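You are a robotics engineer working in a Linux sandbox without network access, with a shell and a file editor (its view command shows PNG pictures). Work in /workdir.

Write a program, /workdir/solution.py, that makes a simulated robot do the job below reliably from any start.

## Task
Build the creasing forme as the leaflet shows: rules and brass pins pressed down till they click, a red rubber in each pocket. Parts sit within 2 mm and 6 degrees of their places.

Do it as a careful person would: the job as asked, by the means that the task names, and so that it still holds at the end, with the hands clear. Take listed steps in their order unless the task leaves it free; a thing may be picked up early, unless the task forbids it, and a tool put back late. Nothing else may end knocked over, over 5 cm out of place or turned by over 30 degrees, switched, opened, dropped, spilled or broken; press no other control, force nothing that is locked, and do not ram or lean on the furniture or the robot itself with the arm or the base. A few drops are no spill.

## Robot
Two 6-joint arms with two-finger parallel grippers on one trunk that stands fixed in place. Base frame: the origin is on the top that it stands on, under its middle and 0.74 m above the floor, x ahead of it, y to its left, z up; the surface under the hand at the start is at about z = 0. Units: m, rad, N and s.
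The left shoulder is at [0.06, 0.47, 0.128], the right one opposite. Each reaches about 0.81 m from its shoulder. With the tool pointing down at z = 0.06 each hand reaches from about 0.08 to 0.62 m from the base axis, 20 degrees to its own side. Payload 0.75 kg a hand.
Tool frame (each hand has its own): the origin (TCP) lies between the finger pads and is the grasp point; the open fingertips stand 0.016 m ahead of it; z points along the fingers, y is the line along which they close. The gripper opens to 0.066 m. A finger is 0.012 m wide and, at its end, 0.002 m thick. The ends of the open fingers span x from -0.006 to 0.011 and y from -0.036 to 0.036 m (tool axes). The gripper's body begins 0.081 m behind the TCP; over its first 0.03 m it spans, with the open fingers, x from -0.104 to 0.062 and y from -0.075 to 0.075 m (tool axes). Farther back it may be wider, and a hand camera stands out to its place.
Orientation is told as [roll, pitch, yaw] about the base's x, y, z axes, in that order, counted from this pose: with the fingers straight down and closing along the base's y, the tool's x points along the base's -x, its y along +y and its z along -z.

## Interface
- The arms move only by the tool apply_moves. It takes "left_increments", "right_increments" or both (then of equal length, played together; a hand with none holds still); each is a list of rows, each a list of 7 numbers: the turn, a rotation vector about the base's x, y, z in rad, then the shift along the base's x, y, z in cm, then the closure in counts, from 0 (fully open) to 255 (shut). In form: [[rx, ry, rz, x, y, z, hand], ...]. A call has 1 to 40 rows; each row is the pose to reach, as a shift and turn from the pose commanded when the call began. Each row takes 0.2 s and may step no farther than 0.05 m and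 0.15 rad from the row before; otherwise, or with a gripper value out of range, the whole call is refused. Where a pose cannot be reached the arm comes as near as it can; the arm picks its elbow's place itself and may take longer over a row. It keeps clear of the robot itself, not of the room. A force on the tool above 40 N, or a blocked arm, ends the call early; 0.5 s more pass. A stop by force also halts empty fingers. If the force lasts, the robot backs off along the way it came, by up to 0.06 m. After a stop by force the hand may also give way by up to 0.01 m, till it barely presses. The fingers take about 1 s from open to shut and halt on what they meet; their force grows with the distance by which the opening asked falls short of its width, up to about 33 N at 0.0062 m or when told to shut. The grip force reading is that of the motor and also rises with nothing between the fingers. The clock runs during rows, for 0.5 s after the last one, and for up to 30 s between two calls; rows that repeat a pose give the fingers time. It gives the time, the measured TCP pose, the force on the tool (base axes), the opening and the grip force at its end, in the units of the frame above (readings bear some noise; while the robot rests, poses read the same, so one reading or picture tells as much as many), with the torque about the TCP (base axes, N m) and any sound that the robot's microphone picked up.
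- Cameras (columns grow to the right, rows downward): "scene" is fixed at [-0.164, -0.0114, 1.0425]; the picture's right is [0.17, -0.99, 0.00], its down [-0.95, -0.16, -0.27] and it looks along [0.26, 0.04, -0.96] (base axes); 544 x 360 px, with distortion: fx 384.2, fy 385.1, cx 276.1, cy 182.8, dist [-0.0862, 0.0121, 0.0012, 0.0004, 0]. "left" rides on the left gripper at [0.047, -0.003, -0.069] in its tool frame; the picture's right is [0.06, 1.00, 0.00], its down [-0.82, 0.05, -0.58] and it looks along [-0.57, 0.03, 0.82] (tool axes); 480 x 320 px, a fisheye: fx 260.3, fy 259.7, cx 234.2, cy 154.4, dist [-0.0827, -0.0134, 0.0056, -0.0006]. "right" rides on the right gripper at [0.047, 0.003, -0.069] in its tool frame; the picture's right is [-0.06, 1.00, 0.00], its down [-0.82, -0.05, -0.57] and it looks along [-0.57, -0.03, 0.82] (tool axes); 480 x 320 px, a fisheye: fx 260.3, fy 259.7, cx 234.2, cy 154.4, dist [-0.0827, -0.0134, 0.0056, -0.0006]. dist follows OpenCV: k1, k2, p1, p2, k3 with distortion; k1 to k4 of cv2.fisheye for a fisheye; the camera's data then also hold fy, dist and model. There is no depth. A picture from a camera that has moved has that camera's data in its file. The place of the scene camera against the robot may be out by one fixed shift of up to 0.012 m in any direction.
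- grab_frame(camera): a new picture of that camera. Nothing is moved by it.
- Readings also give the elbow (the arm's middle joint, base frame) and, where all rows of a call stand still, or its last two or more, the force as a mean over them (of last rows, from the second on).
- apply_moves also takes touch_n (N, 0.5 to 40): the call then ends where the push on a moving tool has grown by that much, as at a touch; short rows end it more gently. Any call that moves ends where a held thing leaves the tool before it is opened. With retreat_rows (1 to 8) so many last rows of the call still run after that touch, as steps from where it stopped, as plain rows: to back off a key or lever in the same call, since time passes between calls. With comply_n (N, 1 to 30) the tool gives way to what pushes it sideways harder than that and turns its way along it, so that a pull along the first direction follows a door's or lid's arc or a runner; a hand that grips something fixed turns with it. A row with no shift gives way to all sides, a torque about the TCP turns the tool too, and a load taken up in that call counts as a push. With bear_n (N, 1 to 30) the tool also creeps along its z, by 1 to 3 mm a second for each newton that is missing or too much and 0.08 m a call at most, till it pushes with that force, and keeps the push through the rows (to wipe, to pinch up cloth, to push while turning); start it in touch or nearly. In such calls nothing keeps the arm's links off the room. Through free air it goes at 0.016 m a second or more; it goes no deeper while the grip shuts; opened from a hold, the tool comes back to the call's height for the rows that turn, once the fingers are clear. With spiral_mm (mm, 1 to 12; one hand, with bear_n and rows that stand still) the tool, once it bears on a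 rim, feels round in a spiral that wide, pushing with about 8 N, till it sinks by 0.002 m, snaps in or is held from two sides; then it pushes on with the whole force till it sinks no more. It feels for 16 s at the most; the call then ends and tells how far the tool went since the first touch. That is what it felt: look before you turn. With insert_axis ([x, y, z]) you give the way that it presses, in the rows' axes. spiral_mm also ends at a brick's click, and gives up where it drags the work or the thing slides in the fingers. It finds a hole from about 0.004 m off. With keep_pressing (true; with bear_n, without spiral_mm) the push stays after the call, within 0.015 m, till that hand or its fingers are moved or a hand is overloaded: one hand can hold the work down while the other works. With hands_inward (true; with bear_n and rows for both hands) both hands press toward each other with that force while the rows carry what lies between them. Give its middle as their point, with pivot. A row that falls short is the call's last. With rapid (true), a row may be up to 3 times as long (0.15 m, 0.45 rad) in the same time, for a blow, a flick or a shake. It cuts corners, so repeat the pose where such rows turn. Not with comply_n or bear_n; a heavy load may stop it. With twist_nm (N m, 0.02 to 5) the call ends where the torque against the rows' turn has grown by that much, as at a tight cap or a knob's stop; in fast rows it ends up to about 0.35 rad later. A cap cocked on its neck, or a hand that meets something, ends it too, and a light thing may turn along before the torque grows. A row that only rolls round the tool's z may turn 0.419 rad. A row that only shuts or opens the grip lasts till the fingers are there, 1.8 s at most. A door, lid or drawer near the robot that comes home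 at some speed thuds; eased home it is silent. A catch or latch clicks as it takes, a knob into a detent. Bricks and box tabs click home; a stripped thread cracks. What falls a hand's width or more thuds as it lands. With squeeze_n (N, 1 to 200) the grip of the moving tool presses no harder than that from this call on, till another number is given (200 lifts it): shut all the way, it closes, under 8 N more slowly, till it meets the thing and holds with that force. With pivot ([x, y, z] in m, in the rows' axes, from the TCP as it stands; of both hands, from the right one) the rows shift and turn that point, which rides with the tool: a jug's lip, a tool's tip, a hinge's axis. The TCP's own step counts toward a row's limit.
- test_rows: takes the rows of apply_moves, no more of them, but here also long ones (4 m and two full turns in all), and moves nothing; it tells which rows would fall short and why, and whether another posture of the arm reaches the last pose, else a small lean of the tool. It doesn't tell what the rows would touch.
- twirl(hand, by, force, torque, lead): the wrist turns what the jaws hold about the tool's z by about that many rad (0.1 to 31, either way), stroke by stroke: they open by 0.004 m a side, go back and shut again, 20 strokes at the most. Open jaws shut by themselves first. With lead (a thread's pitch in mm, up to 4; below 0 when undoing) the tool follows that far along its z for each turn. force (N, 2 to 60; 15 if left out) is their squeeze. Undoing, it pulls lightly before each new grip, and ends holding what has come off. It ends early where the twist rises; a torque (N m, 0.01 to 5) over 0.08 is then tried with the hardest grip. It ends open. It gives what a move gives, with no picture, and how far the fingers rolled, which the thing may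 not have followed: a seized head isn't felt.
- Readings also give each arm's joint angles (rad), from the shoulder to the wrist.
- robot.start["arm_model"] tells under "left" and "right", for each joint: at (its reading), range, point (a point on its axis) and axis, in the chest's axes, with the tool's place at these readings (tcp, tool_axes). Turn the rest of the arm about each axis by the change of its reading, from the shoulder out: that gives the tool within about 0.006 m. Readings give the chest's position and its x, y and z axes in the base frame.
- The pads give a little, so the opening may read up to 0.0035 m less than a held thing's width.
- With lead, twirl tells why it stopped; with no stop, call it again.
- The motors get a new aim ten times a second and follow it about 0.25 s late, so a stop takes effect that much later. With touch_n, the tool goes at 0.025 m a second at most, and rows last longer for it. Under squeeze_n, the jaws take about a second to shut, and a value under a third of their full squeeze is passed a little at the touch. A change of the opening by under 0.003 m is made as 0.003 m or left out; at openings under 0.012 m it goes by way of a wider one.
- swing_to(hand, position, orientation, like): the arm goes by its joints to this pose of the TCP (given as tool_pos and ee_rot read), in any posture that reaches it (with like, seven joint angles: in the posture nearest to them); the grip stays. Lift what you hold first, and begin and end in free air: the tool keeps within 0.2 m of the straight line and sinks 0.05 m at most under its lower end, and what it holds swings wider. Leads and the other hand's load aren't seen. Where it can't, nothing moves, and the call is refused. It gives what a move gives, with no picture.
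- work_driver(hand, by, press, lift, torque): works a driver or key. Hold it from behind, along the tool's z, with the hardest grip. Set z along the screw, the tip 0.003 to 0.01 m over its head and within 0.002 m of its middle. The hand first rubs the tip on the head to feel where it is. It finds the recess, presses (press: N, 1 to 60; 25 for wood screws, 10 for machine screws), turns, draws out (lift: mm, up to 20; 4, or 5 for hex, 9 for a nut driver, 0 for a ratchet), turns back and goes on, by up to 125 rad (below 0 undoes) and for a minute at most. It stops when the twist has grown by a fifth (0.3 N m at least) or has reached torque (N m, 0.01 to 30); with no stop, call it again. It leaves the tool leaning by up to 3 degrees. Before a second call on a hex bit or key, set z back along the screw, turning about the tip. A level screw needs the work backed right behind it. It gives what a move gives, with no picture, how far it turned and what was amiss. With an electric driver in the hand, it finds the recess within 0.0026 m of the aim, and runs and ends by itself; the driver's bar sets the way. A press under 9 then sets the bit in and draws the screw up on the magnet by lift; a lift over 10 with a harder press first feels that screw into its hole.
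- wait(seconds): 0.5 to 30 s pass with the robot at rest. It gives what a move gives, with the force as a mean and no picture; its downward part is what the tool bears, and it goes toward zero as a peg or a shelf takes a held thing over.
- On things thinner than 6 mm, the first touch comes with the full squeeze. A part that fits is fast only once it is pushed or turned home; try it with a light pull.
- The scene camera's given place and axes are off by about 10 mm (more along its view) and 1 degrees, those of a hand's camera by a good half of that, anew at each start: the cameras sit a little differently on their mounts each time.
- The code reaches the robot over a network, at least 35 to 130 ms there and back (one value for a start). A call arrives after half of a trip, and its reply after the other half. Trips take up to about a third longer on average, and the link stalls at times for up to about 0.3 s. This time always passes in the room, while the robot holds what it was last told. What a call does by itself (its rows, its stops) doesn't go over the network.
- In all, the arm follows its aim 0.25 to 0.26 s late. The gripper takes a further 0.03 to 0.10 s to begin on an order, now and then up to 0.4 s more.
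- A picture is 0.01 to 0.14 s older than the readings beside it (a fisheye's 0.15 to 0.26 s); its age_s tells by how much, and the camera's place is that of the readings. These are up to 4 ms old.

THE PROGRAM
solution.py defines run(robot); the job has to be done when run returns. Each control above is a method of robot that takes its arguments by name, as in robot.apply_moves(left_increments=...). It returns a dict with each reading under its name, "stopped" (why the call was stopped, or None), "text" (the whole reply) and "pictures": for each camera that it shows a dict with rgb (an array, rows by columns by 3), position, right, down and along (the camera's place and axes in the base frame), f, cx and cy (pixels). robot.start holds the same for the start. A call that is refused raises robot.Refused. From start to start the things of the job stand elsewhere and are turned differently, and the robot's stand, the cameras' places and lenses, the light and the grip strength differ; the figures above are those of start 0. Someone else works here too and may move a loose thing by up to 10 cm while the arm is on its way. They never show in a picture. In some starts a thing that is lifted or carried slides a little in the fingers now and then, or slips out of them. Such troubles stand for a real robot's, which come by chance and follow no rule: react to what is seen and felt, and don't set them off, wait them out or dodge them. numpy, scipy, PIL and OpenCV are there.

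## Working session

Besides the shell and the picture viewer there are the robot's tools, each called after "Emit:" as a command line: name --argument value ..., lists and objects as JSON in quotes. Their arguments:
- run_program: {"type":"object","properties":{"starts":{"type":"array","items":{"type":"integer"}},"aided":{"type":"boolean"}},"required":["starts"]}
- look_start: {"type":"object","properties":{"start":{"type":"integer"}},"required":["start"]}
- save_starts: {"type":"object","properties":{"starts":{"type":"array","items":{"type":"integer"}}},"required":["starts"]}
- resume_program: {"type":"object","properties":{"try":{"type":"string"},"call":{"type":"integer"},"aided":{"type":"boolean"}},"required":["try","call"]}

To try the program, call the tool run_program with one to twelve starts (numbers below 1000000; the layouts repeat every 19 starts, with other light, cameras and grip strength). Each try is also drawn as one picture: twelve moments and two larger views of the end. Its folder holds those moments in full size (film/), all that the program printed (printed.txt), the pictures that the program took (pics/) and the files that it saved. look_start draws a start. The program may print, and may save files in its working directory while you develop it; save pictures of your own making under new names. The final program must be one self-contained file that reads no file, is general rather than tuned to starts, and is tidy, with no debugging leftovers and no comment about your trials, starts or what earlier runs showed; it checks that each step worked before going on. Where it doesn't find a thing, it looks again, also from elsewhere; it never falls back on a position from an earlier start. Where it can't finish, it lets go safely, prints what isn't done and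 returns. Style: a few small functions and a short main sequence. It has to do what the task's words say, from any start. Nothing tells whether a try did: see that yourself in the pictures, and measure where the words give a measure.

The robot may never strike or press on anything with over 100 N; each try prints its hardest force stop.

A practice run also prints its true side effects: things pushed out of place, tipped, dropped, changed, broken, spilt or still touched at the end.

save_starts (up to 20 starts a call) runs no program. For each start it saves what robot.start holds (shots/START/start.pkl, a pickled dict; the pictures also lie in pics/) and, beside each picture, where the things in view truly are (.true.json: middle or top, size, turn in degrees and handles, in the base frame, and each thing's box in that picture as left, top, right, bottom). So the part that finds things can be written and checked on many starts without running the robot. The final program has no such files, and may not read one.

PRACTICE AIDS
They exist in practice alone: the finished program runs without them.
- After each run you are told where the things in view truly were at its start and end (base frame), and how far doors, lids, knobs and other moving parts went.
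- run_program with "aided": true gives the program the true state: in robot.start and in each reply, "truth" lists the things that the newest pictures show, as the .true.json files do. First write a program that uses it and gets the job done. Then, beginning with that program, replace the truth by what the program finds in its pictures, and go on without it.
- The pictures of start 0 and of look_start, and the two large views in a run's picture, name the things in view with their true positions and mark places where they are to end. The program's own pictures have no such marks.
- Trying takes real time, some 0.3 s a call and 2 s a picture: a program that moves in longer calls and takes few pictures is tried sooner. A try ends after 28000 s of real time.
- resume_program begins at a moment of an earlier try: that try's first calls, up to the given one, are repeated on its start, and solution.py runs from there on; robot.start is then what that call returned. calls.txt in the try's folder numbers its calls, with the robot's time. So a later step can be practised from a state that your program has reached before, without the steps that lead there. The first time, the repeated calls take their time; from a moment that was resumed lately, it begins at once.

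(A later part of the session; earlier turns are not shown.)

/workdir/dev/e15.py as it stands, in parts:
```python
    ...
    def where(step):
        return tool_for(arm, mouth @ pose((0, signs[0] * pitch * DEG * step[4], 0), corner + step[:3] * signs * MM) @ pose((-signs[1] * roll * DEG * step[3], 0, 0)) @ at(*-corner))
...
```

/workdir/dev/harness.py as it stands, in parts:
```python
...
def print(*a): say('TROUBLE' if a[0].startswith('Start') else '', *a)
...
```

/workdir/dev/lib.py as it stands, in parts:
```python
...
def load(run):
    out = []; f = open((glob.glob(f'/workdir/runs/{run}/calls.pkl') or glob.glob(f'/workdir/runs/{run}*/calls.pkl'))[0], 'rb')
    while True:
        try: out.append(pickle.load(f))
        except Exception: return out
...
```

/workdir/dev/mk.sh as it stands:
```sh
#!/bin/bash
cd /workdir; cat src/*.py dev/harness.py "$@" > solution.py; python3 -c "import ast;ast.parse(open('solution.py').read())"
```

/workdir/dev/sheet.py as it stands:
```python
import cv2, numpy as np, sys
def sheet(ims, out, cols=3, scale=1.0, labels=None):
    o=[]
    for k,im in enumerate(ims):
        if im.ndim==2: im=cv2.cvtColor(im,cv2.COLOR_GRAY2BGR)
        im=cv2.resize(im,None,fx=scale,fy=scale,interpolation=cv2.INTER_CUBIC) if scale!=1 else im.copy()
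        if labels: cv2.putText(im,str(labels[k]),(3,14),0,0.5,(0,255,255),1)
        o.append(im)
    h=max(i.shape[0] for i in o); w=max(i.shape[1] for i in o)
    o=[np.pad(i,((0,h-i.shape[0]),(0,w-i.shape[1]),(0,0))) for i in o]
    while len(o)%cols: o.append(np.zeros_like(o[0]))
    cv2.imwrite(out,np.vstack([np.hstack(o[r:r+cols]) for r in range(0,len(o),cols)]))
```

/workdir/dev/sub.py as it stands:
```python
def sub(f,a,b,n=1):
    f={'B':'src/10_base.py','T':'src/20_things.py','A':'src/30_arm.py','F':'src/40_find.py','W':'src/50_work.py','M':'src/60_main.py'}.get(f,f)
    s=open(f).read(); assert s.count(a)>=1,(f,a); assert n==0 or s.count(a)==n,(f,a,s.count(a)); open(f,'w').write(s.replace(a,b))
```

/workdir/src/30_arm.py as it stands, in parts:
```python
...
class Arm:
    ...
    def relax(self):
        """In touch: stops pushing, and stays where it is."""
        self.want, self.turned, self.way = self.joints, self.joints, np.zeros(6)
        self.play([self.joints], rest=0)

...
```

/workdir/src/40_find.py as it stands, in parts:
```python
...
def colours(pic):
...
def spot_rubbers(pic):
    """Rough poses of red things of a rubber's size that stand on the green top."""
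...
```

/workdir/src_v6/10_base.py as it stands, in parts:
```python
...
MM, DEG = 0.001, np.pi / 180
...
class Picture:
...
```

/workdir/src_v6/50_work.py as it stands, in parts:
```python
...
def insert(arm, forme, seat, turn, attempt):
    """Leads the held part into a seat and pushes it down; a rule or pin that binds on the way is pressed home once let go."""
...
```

```bash
cd /workdir && cat > dev/pst.py <<'EOF'
import re,glob,sys,collections
rows=[]
for f in sorted(glob.glob('runs/03[46]_start*/out.txt')):
    kind=None; hs=[]; home=False
    for l in open(f):
        m=re.match(r'(long rule|medium rule|short rule|rubber|brass pin) \[\(',l)
        if m: kind=m.group(1); home=False
        if l.startswith('  home'): home=True; hs=[]
        if l.startswith('  enter'): home=False; hs=[]
        m=re.match(r'\s+push ([\d.]+) high (-?[\d.]+)',l)
        if m: hs.append(float(m.group(2)))
        m=re.match(r'  pushed ([\d.]+) left (-?[\d.]+)(.*)',l)
        if m:
            rows.append((f.split('/')[1],kind,home,'snap' in m.group(3),float(m.group(1)),float(m.group(2)),hs[-1]))
print(collections.Counter((r[1],r[2],r[3]) for r in rows))
for r in rows:
    if not r[3] and (r[1]=='brass pin' or r[6]-r[5]>0.7): print(r)
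import numpy as np
rb=np.array([r[5:] for r in rows if r[1]=='rubber']); print(np.percentile(rb,[0,10,50,90,100],axis=0))
print([ (r[0],r[4],r[5]) for r in rows if r[1]=='brass pin' and r[2]])
EOF
python3 dev/pst.py
```

```text
Counter({('rubber', False, False): 95, ('short rule', False, True): 74, ('long rule', False, True): 65, ('medium rule', False, False): 52, ('brass pin', False, False): 52, ('medium rule', False, True): 44, ('brass pin', True, True): 38, ('medium rule', True, True): 36, ('long rule', False, False): 28, ('brass pin', False, True): 24, ('short rule', False, False): 18, ('long rule', True, True): 12, ('short rule', True, True): 11, ('brass pin', True, False): 4, ('medium rule', True, False): 2, ('short rule', True, False): 1, ('long rule', True, False): 1})
('034_start212', 'brass pin', False, False, 5.3, 2.8, 2.8)
('034_start212', 'brass pin', False, False, 19.5, 1.7, 1.7)
('034_start212', 'brass pin', False, False, 8.5, 4.1, 4.1)
('034_start214', 'long rule', False, False, 19.5, 0.6, 2.4)
('034_start214', 'medium rule', False, False, 19.5, 0.0, 1.3)
('034_start214', 'short rule', False, False, 19.5, 2.1, 3.5)
('034_start214', 'rubber', False, False, 6.6, 0.4, 1.1)
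('034_start214', 'brass pin', False, False, 8.5, 4.3, 4.3)
('034_start214', 'brass pin', False, False, 19.5, 1.1, 1.8)
('034_start214', 'brass pin', False, False, 8.5, 6.2, 6.2)
('034_start214', 'brass pin', False, False, 8.5, 4.9, 4.9)
('034_start217', 'brass pin', False, False, 8.5, 7.3, 7.3)
('034_start217', 'brass pin', False, False, 8.5, 4.6, 4.6)
('034_start217', 'brass pin', False, False, 8.5, 4.7, 4.7)
('034_start217', 'brass pin', False, False, 8.5, 4.9, 4.9)
('034_start380', 'brass pin', False, False, 8.5, 4.0, 4.0)
('034_start402', 'medium rule', False, False, 19.5, 0.0, 0.9)
('034_start402', 'brass pin', False, False, 8.5, 4.3, 4.5)
('034_start402', 'brass pin', False, False, 8.5, 5.9, 5.9)
('034_start402', 'brass pin', False, False, 8.5, 4.5, 4.5)
('034_start402', 'brass pin', False, False, 8.5, 3.8, 3.8)
('034_start402', 'brass pin', False, False, 8.5, 4.0, 4.0)
('034_start407', 'brass pin', False, False, 8.5, 4.8, 4.8)
('034_start407', 'brass pin', False, False, 8.5, 4.6, 4.6)
('034_start407', 'brass pin', False, False, 8.5, 5.1, 5.1)
('034_start407', 'brass pin', False, False, 8.5, 5.2, 5.2)
('034_start409', 'rubber', False, False, 6.6, -0.8, -0.1)
('034_start409', 'brass pin', False, False, 8.5, 4.2, 4.2)
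('034_start409', 'brass pin', False, False, 8.5, 4.8, 4.8)
('034_start413', 'rubber', False, False, 6.6, -0.4, 0.6)
('034_start413', 'brass pin', False, False, 8.5, 6.0, 6.0)
('034_start413', 'brass pin', True, False, 12.9, 5.4, 5.4)
('034_start413', 'brass pin', False, False, 8.5, 5.0, 5.0)
('034_start414', 'brass pin', False, False, 8.5, 4.8, 4.8)
('034_start414', 'brass pin', True, False, 12.9, 4.3, 4.3)
('034_start414', 'brass pin', False, False, 8.5, 3.8, 3.8)
('034_start426', 'rubber', False, False, 6.6, 0.4, 1.2)
('034_start426', 'brass pin', False, False, 8.5, 4.2, 4.2)
('034_start426', 'brass pin', False, False, 8.5, 4.1, 4.1)
('034_start426', 'brass pin', False, False, 8.5, 7.0, 7.0)
('036_start404', 'long rule', False, False, 19.5, -0.5, 1.4)
('036_start404', 'medium rule', False, False, 19.5, 0.3, 1.3)
('036_start404', 'medium rule', False, False, 8.5, 3.8, 4.6)
('036_start404', 'short rule', False, False, 19.5, 1.3, 2.4)
('036_start404', 'brass pin', False, False, 8.5, 10.6, 10.6)
('036_start404', 'brass pin', False, False, 8.5, 4.1, 4.6)
('036_start404', 'brass pin', False, False, 8.5, 4.0, 4.0)
('036_start404', 'brass pin', False, False, 8.5, 6.8, 9.4)
('036_start404', 'brass pin', True, False, 13.2, -10.1, -10.1)
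('036_start404', 'brass pin', False, False, 8.5, 5.3, 5.3)
('036_start571', 'brass pin', False, False, 8.5, 6.5, 6.5)
('036_start571', 'brass pin', False, False, 8.5, 5.3, 5.3)
('036_start572', 'long rule', False, False, 19.5, -0.4, 0.6)
('036_start572', 'brass pin', False, False, 8.5, 3.7, 4.3)
('036_start574', 'medium rule', False, False, 19.5, 0.4, 1.4)
('036_start574', 'brass pin', False, False, 8.5, 5.1, 5.1)
('036_start574', 'brass pin', False, False, 8.5, 4.1, 4.1)
('036_start576', 'rubber', False, False, 6.6, 0.2, 1.4)
('036_start576', 'brass pin', False, False, 8.5, 7.9, 7.9)
('036_start576', 'brass pin', False, False, 8.5, 6.4, 6.4)
('036_start576', 'brass pin', False, False, 19.0, 0.2, 0.6)
('036_start577', 'short rule', False, False, 19.5, 0.2, 1.0)
('036_start577', 'brass pin', False, False, 8.5, 4.9, 4.9)
('036_start577', 'brass pin', True, False, 12.9, 5.7, 6.2)
('036_start577', 'brass pin', False, False, 8.5, 4.0, 4.0)
('036_start577', 'brass pin', False, False, 8.5, 7.1, 7.3)
('036_start579', 'brass pin', False, False, 8.5, 4.0, 4.0)
('036_start579', 'brass pin', False, False, 8.5, 6.1, 6.1)
('036_start581', 'medium rule', False, False, 19.5, 0.2, 1.2)
('036_start581', 'brass pin', False, False, 8.5, 3.6, 3.8)
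('036_start581', 'brass pin', False, False, 19.0, 1.3, 1.3)
('036_start582', 'brass pin', False, False, 8.5, 4.5, 4.6)
('036_start588', 'brass pin', False, False, 8.5, 4.5, 4.6)
[[-0.9  -0.9 ]
 [-0.5  -0.3 ]
 [ 0.    0.1 ]
 [ 0.6   0.96]
 [ 2.1   2.1 ]]
[('034_start212', 5.5, 0.8), ('034_start214', 5.5, -0.7), ('034_start214', 5.5, 1.4), ('034_start214', 5.5, -1.5), ('034_start217', 5.5, 2.3), ('034_start217', 5.5, 3.2), ('034_start217', 8.7, 0.3), ('034_start380', 8.5, 2.0), ('034_start402', 8.7, 0.4), ('034_start402', 5.5, 0.8), ('034_start402', 8.5, -0.2), ('034_start407', 5.5, 0.3), ('034_start407', 8.5, 3.2), ('034_start407', 5.5, 0.4), ('034_start409', 5.5, 1.4), ('034_start409', 8.5, 0.8), ('034_start413', 12.9, 5.4), ('034_start413', 5.5, 0.8), ('034_start414', 12.9, 4.3), ('034_start414', 8.5, -0.7), ('034_start426', 5.5, 1.9), ('034_start426', 8.5, 0.7), ('036_start404', 13.2, -4.2), ('036_start404', 13.2, -10.1), ('036_start404', 8.5, 0.9), ('036_start571', 8.5, 1.0), ('036_start571', 8.5, 2.0), ('036_start572', 8.7, 0.9), ('036_start574', 5.5, 2.0), ('036_start574', 5.5, 2.0), ('036_start576', 5.5, 1.5), ('036_start576', 12.9, 0.6), ('036_start576', 5.5, 0.2), ('036_start577', 12.9, 5.7), ('036_start577', 5.5, 2.8), ('036_start577', 5.5, 0.9), ('036_start579', 5.5, 1.8), ('036_start579', 8.5, 1.9), ('036_start581', 5.5, 1.7), ('036_start581', 5.5, 1.0), ('036_start582', 5.5, 1.7), ('036_start588', 8.5, 0.9)]
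```

```bash
cd /workdir && cat dev/glare.py | head -40; cat dev/lib.py | head -40; python3 - <<'EOF'
import re,glob,collections
import numpy as np
v=[]
for f in sorted(glob.glob('/workdir/runs/03[46]_start*/out.txt')):
    kind=None; home=False
    for l in open(f):
        m=re.match(r'(long rule|medium rule|short rule|rubber|brass pin) \[\(',l)
        if m: kind=m.group(1); home=False
        if l.startswith('  home'): home=True
        if l.startswith('  enter'): home=False
        m=re.match(r'  pushed ([\d.]+) left (-?[\d.]+)(.*)',l)
        if m and 'rule' in kind and not home and 'snap' not in l: v.append(float(m.group(2)))
print(sorted(v)[-25:])
EOF
```

```text
"""sight fits under extra gain, with and without a bloom term"""
import sys; sys.path.insert(0,'/workdir/dev')
import lib; from lib import *
K={k.name:k for k in RULES+[PIN,RUBBER]}
def fit2(pic, image, guess, model, doubt, reaches, bl):
    T, total = guess, np.zeros(7); centre = at(z=0.1)
    prior = np.diag(1 / np.r_[doubt, bl] ** 2)
    for reach in reaches:
        found, normal, in_view, good = find_edges(pic, image, T, model, reach)
        for _ in range(4):
            points = apply(T, model[:, 0]); here = pic.pixels(points)
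            miss = ((here - found) * normal).sum(1) + total[6]
            slope = np.stack([((pic.pixels(points + 1e-6 * e) - here) * normal).sum(1) / 1e-6 for e in centre[:3, :3].T], 1)
            J = np.c_[np.cross(apply(inv(centre), points), slope), slope, np.ones(len(miss))]
            weight = good / (1 + (miss / (0.35 * reach)) ** 2) ** 2 / reach
            step = -np.linalg.solve(J.T @ (J * weight[:, None]) + prior, J.T @ (weight * miss) + prior @ total)
            T, total = centre @ pose(step[:3], step[3:6]) @ inv(centre) @ T, total + step
    hits = good & (abs(miss) < 1)
    return Fit(T, hits, in_view.sum(), hits.sum() / max(in_view.sum(), 30)), total[6]
forme,racks=make_boards(); B={b.name:b for b in [forme]+racks}
rng=np.random.default_rng(0)
for run,side in (('034_start409','right'),('034_start217','left')):
    L=load(run); items=[]
    for j,(n,k,r) in enumerate(L):
        if n=='apply_moves': last=r
        if n=='note' and k['what']=='sight' and L[j-1][1].get('camera')==side and k['board'] in B: items.append((k,L[j-1][2]['pictures'][side],last[side+'_opening']))
    items=items[::4]
    for gain in ((1,1.12,1.25) if '409' in run else (1,1.5)):
        res={1e-4:[],0.5:[]}
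        for k,d,op in items:
            d=dict(d); d['rgb']=np.uint8(np.clip(d['rgb']*float(gain),0,255))
            a=Arm.__new__(Arm); a.side=side; a.heard=''; a.camera=k['camera']; a.opening=op
            class R: grab_frame=staticmethod(lambda camera: dict(pictures={camera:d}))
            a.robot=R; a.forward=lambda q: np.eye(4); a.joints=a.offsets=0
            pic=a.look()
            if k['load']: pic.hide(cv2.convexHull(np.float32(pic.pixels(apply(inv(a.camera) @ k['held'], K[k['load']].corners)))), 2)
            b=B[k['board']]
            for s,f in zip(b.seats,k['full']): s.full=f
            G=at(*rng.normal(0,1*MM,3))@k['fit']['pose']
            for bl in res:
import glob, pickle, sys
for f in sorted(glob.glob('/workdir/src/*.py')): exec(compile(open(f).read(), f, 'exec'))
from sheet import sheet
np.set_printoptions(precision=2, suppress=True, linewidth=200)
def show(v): return np.r_[np.degrees(v[:3]), np.array(v[3:]) * 1000]
def load(run):
    out = []; f = open((glob.glob(f'/workdir/runs/{run}/calls.pkl') or glob.glob(f'/workdir/runs/{run}*/calls.pkl'))[0], 'rb')
    while True:
        try: out.append(pickle.load(f))
        except Exception: return out
def draw(pic, T, model, ok=None, scale=2, im=None, mask=False):
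    if im is None:
        im = pic.rgb[:, :, ::-1].copy()
        if mask: im[pic.free == 0] = im[pic.free == 0] // 2 + np.uint8([60, 0, 0])
        im = cv2.resize(im, None, fx=scale, fy=scale, interpolation=cv2.INTER_CUBIC)
    P = model[:, 0] if model.ndim == 3 else model
    for k, u in enumerate(pic.pixels(apply(T, P))):
        u = (u + .5) * scale - .5
        if abs(u).max() < 3000: cv2.circle(im, (int(u[0] * 16), int(u[1] * 16)), 14, (0, 255, 0) if ok is None or ok[k] else (0, 0, 255), -1, cv2.LINE_AA, 4)
    return im
[1.8, 1.9, 2.0, 2.0, 2.1, 2.3, 2.3, 2.4, 2.6, 3.1, 3.3, 3.4, 3.5, 3.7, 3.8, 4.0, 4.2, 4.3, 4.4, 4.7, 4.7, 4.8, 5.5, 6.2, 7.1]
```

```bash
cd /workdir && PYTHONPATH=dev python3 - <<'EOF'
from sub import sub
sub('W', """    arm.relax()
    return least
""", """    arm.relax()
    return max(least, high - 1 * MM)
""")
sub('W', "depth - 4 * MM)", "depth - 5 * MM)")
sub('F', "np.where(glaring, 1.5, 1.7)", "np.where(glaring, 1.3, 1.7)")
EOF
cat > dev/rb.py <<'EOF'
import sys; sys.path.insert(0,'/workdir/dev')
from lib import *
D=pickle.load(open('/workdir/dev/rub404.pkl','rb'))
print(list(D))
ims=[]
for k in list(D)[:12]:
    for cam,d in D[k].items():
        pic=Picture(d); w,g,r=colours(pic)
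        sp=spot_rubbers(pic)
        print(k,cam,[np.round(T[:2,3]*1000) for T in sp])
        m=np.uint8(np.stack([w*120,g*120,r*255],-1))
        ims.append(np.hstack([cv2.resize(pic.rgb[:,:,::-1],(360,240)),cv2.resize(m,(360,240))]))
ims=ims[:8]
while len(ims)%2: ims.append(ims[0]*0)
cv2.imwrite('/workdir/v/a.png',np.vstack([np.hstack(ims[i:i+2]) for i in range(0,len(ims),2)]))
EOF
python3 dev/rb.py
```

```text
[1437, 1439, 1441, 1443, 1445, 1447, 1449, 1452, 1454, 1456, 1459, 1461, 1463, 1466, 1468, 1470, 1473, 1475, 1477]
1437 scene [array([522., 308.])]
1439 left [array([568., 327.])]
1441 left [array([565., 322.])]
1443 left [array([574., 329.])]
1445 left []
1447 left []
1449 left [array([581., 342.])]
1452 right []
1454 right []
1456 right []
1459 left [array([569., 349.])]
1461 left [array([570., 337.])]
```

View /workdir/v/a.png

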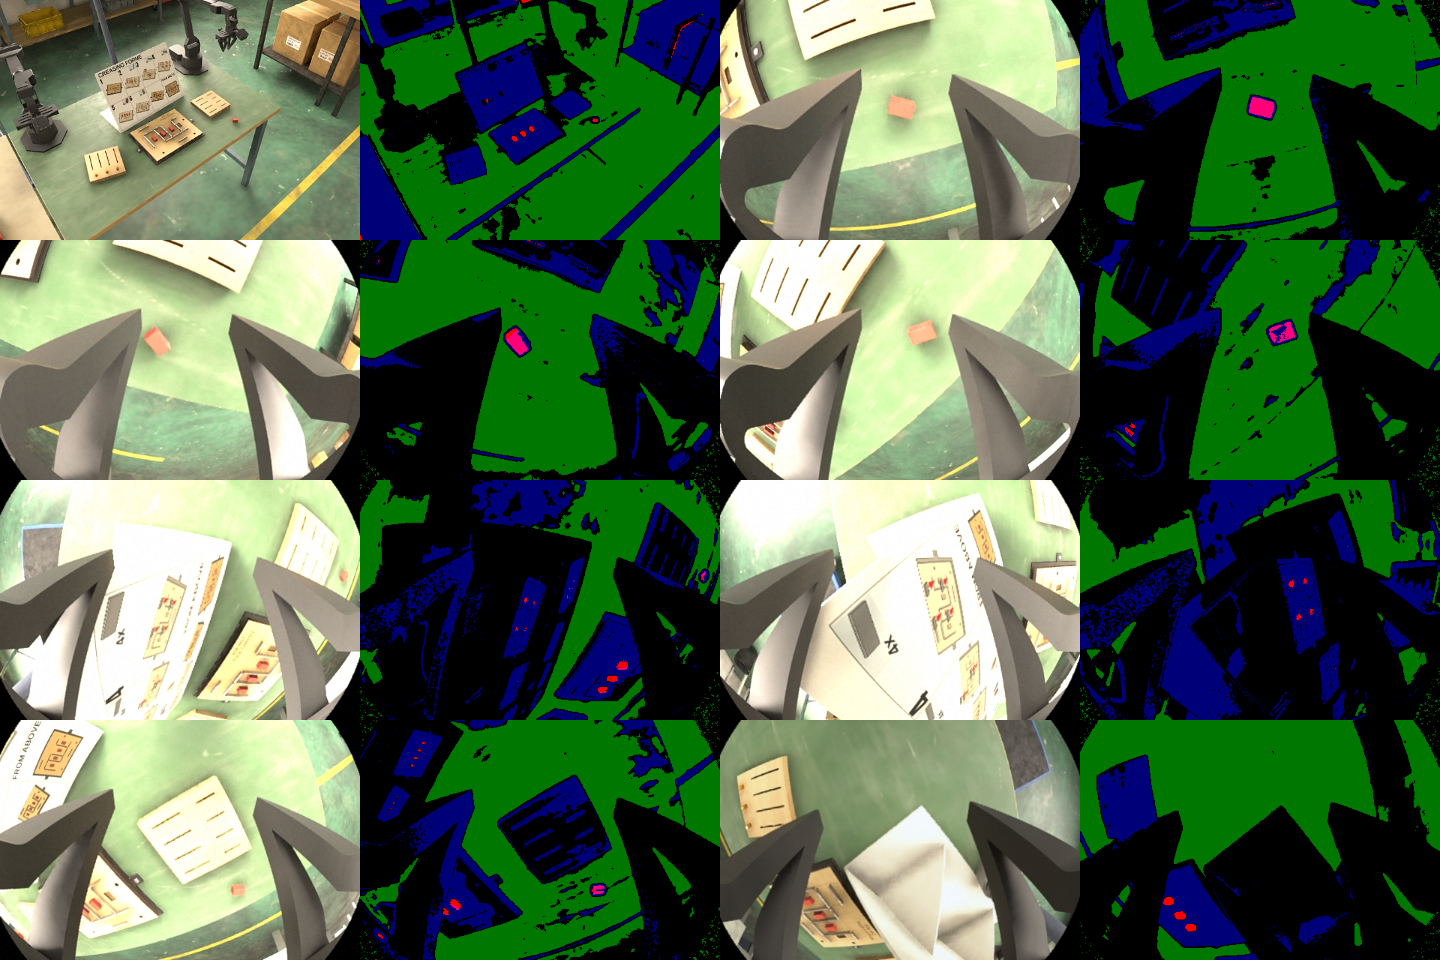

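```bash
cd /workdir && PYTHONPATH=dev python3 - <<'EOF'
from sub import sub
sub('F', "np.where(glaring, 1.3, 1.7)", "np.interp(r, (170, 250), (1.7, 1.3))")
sub('F', """    glaring = r > 250
    wood = np.where(glaring, r""", """    wood = np.where(r > 250, r""")
EOF
ls shots | wc -l; ls shots/0 shots/0/pics; cat > dev/rb2.py <<'EOF'
import sys,json; sys.path.insert(0,'/workdir/dev')
from lib import *
tot=fp=miss=0
for d in sorted(glob.glob('/workdir/shots/*')):
    st=pickle.load(open(d+'/start.pkl','rb'))
    for cam,p in st['pictures'].items():
        tj=json.load(open(glob.glob(d+f'/pics/*{cam}*.true.json')[0]))
        tj=tj if isinstance(tj,list) else tj.get('things',tj)
        R=[np.array(t.get('centre',t.get('middle',t.get('top'))))[:2] for t in tj if 'rubber' in t['name']]
        for gain in (1,1.5):
            q=dict(p); q['rgb']=np.uint8(np.clip(p['rgb']*float(gain),0,255))
            S=[T[:2,3] for T in spot_rubbers(Picture(q))]
            f=[np.round(s*1000) for s in S if not R or min(np.linalg.norm(s-r) for r in R)>0.06]
            if f: print(d.split('/')[-1],cam,gain,len(R),len(S),f)
            tot+=len(S); fp+=len(f)
print(tot,fp)
EOF
python3 dev/rb2.py | tail -30; python3 dev/rb.py | tail -12
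```

```text
31
shots/0:
pics
start.pkl

shots/0/pics:
000_left.json
000_left.png
000_left.true.json
000_right.json
000_right.png
000_right.true.json
000_scene.json
000_scene.png
000_scene.true.json
16 right 1 4 1 [array([509.,  76.])]
348 1
1437 scene [array([520., 310.])]
1439 left [array([568., 327.])]
1441 left [array([565., 322.])]
1443 left [array([574., 329.])]
1445 left [array([601., 345.])]
1447 left []
1449 left [array([580., 341.])]
1452 right []
1454 right []
1456 right []
1459 left [array([568., 348.])]
1461 left [array([570., 337.])]
```

```bash
cd /workdir && dev/mk.sh && rm -rf src_v7 && cp -r src src_v7 && df -h /workdir | tail -1 && du -sh runs
```

```text
/dev/vda        252G   35G   47G  43% /
33G	runs
```

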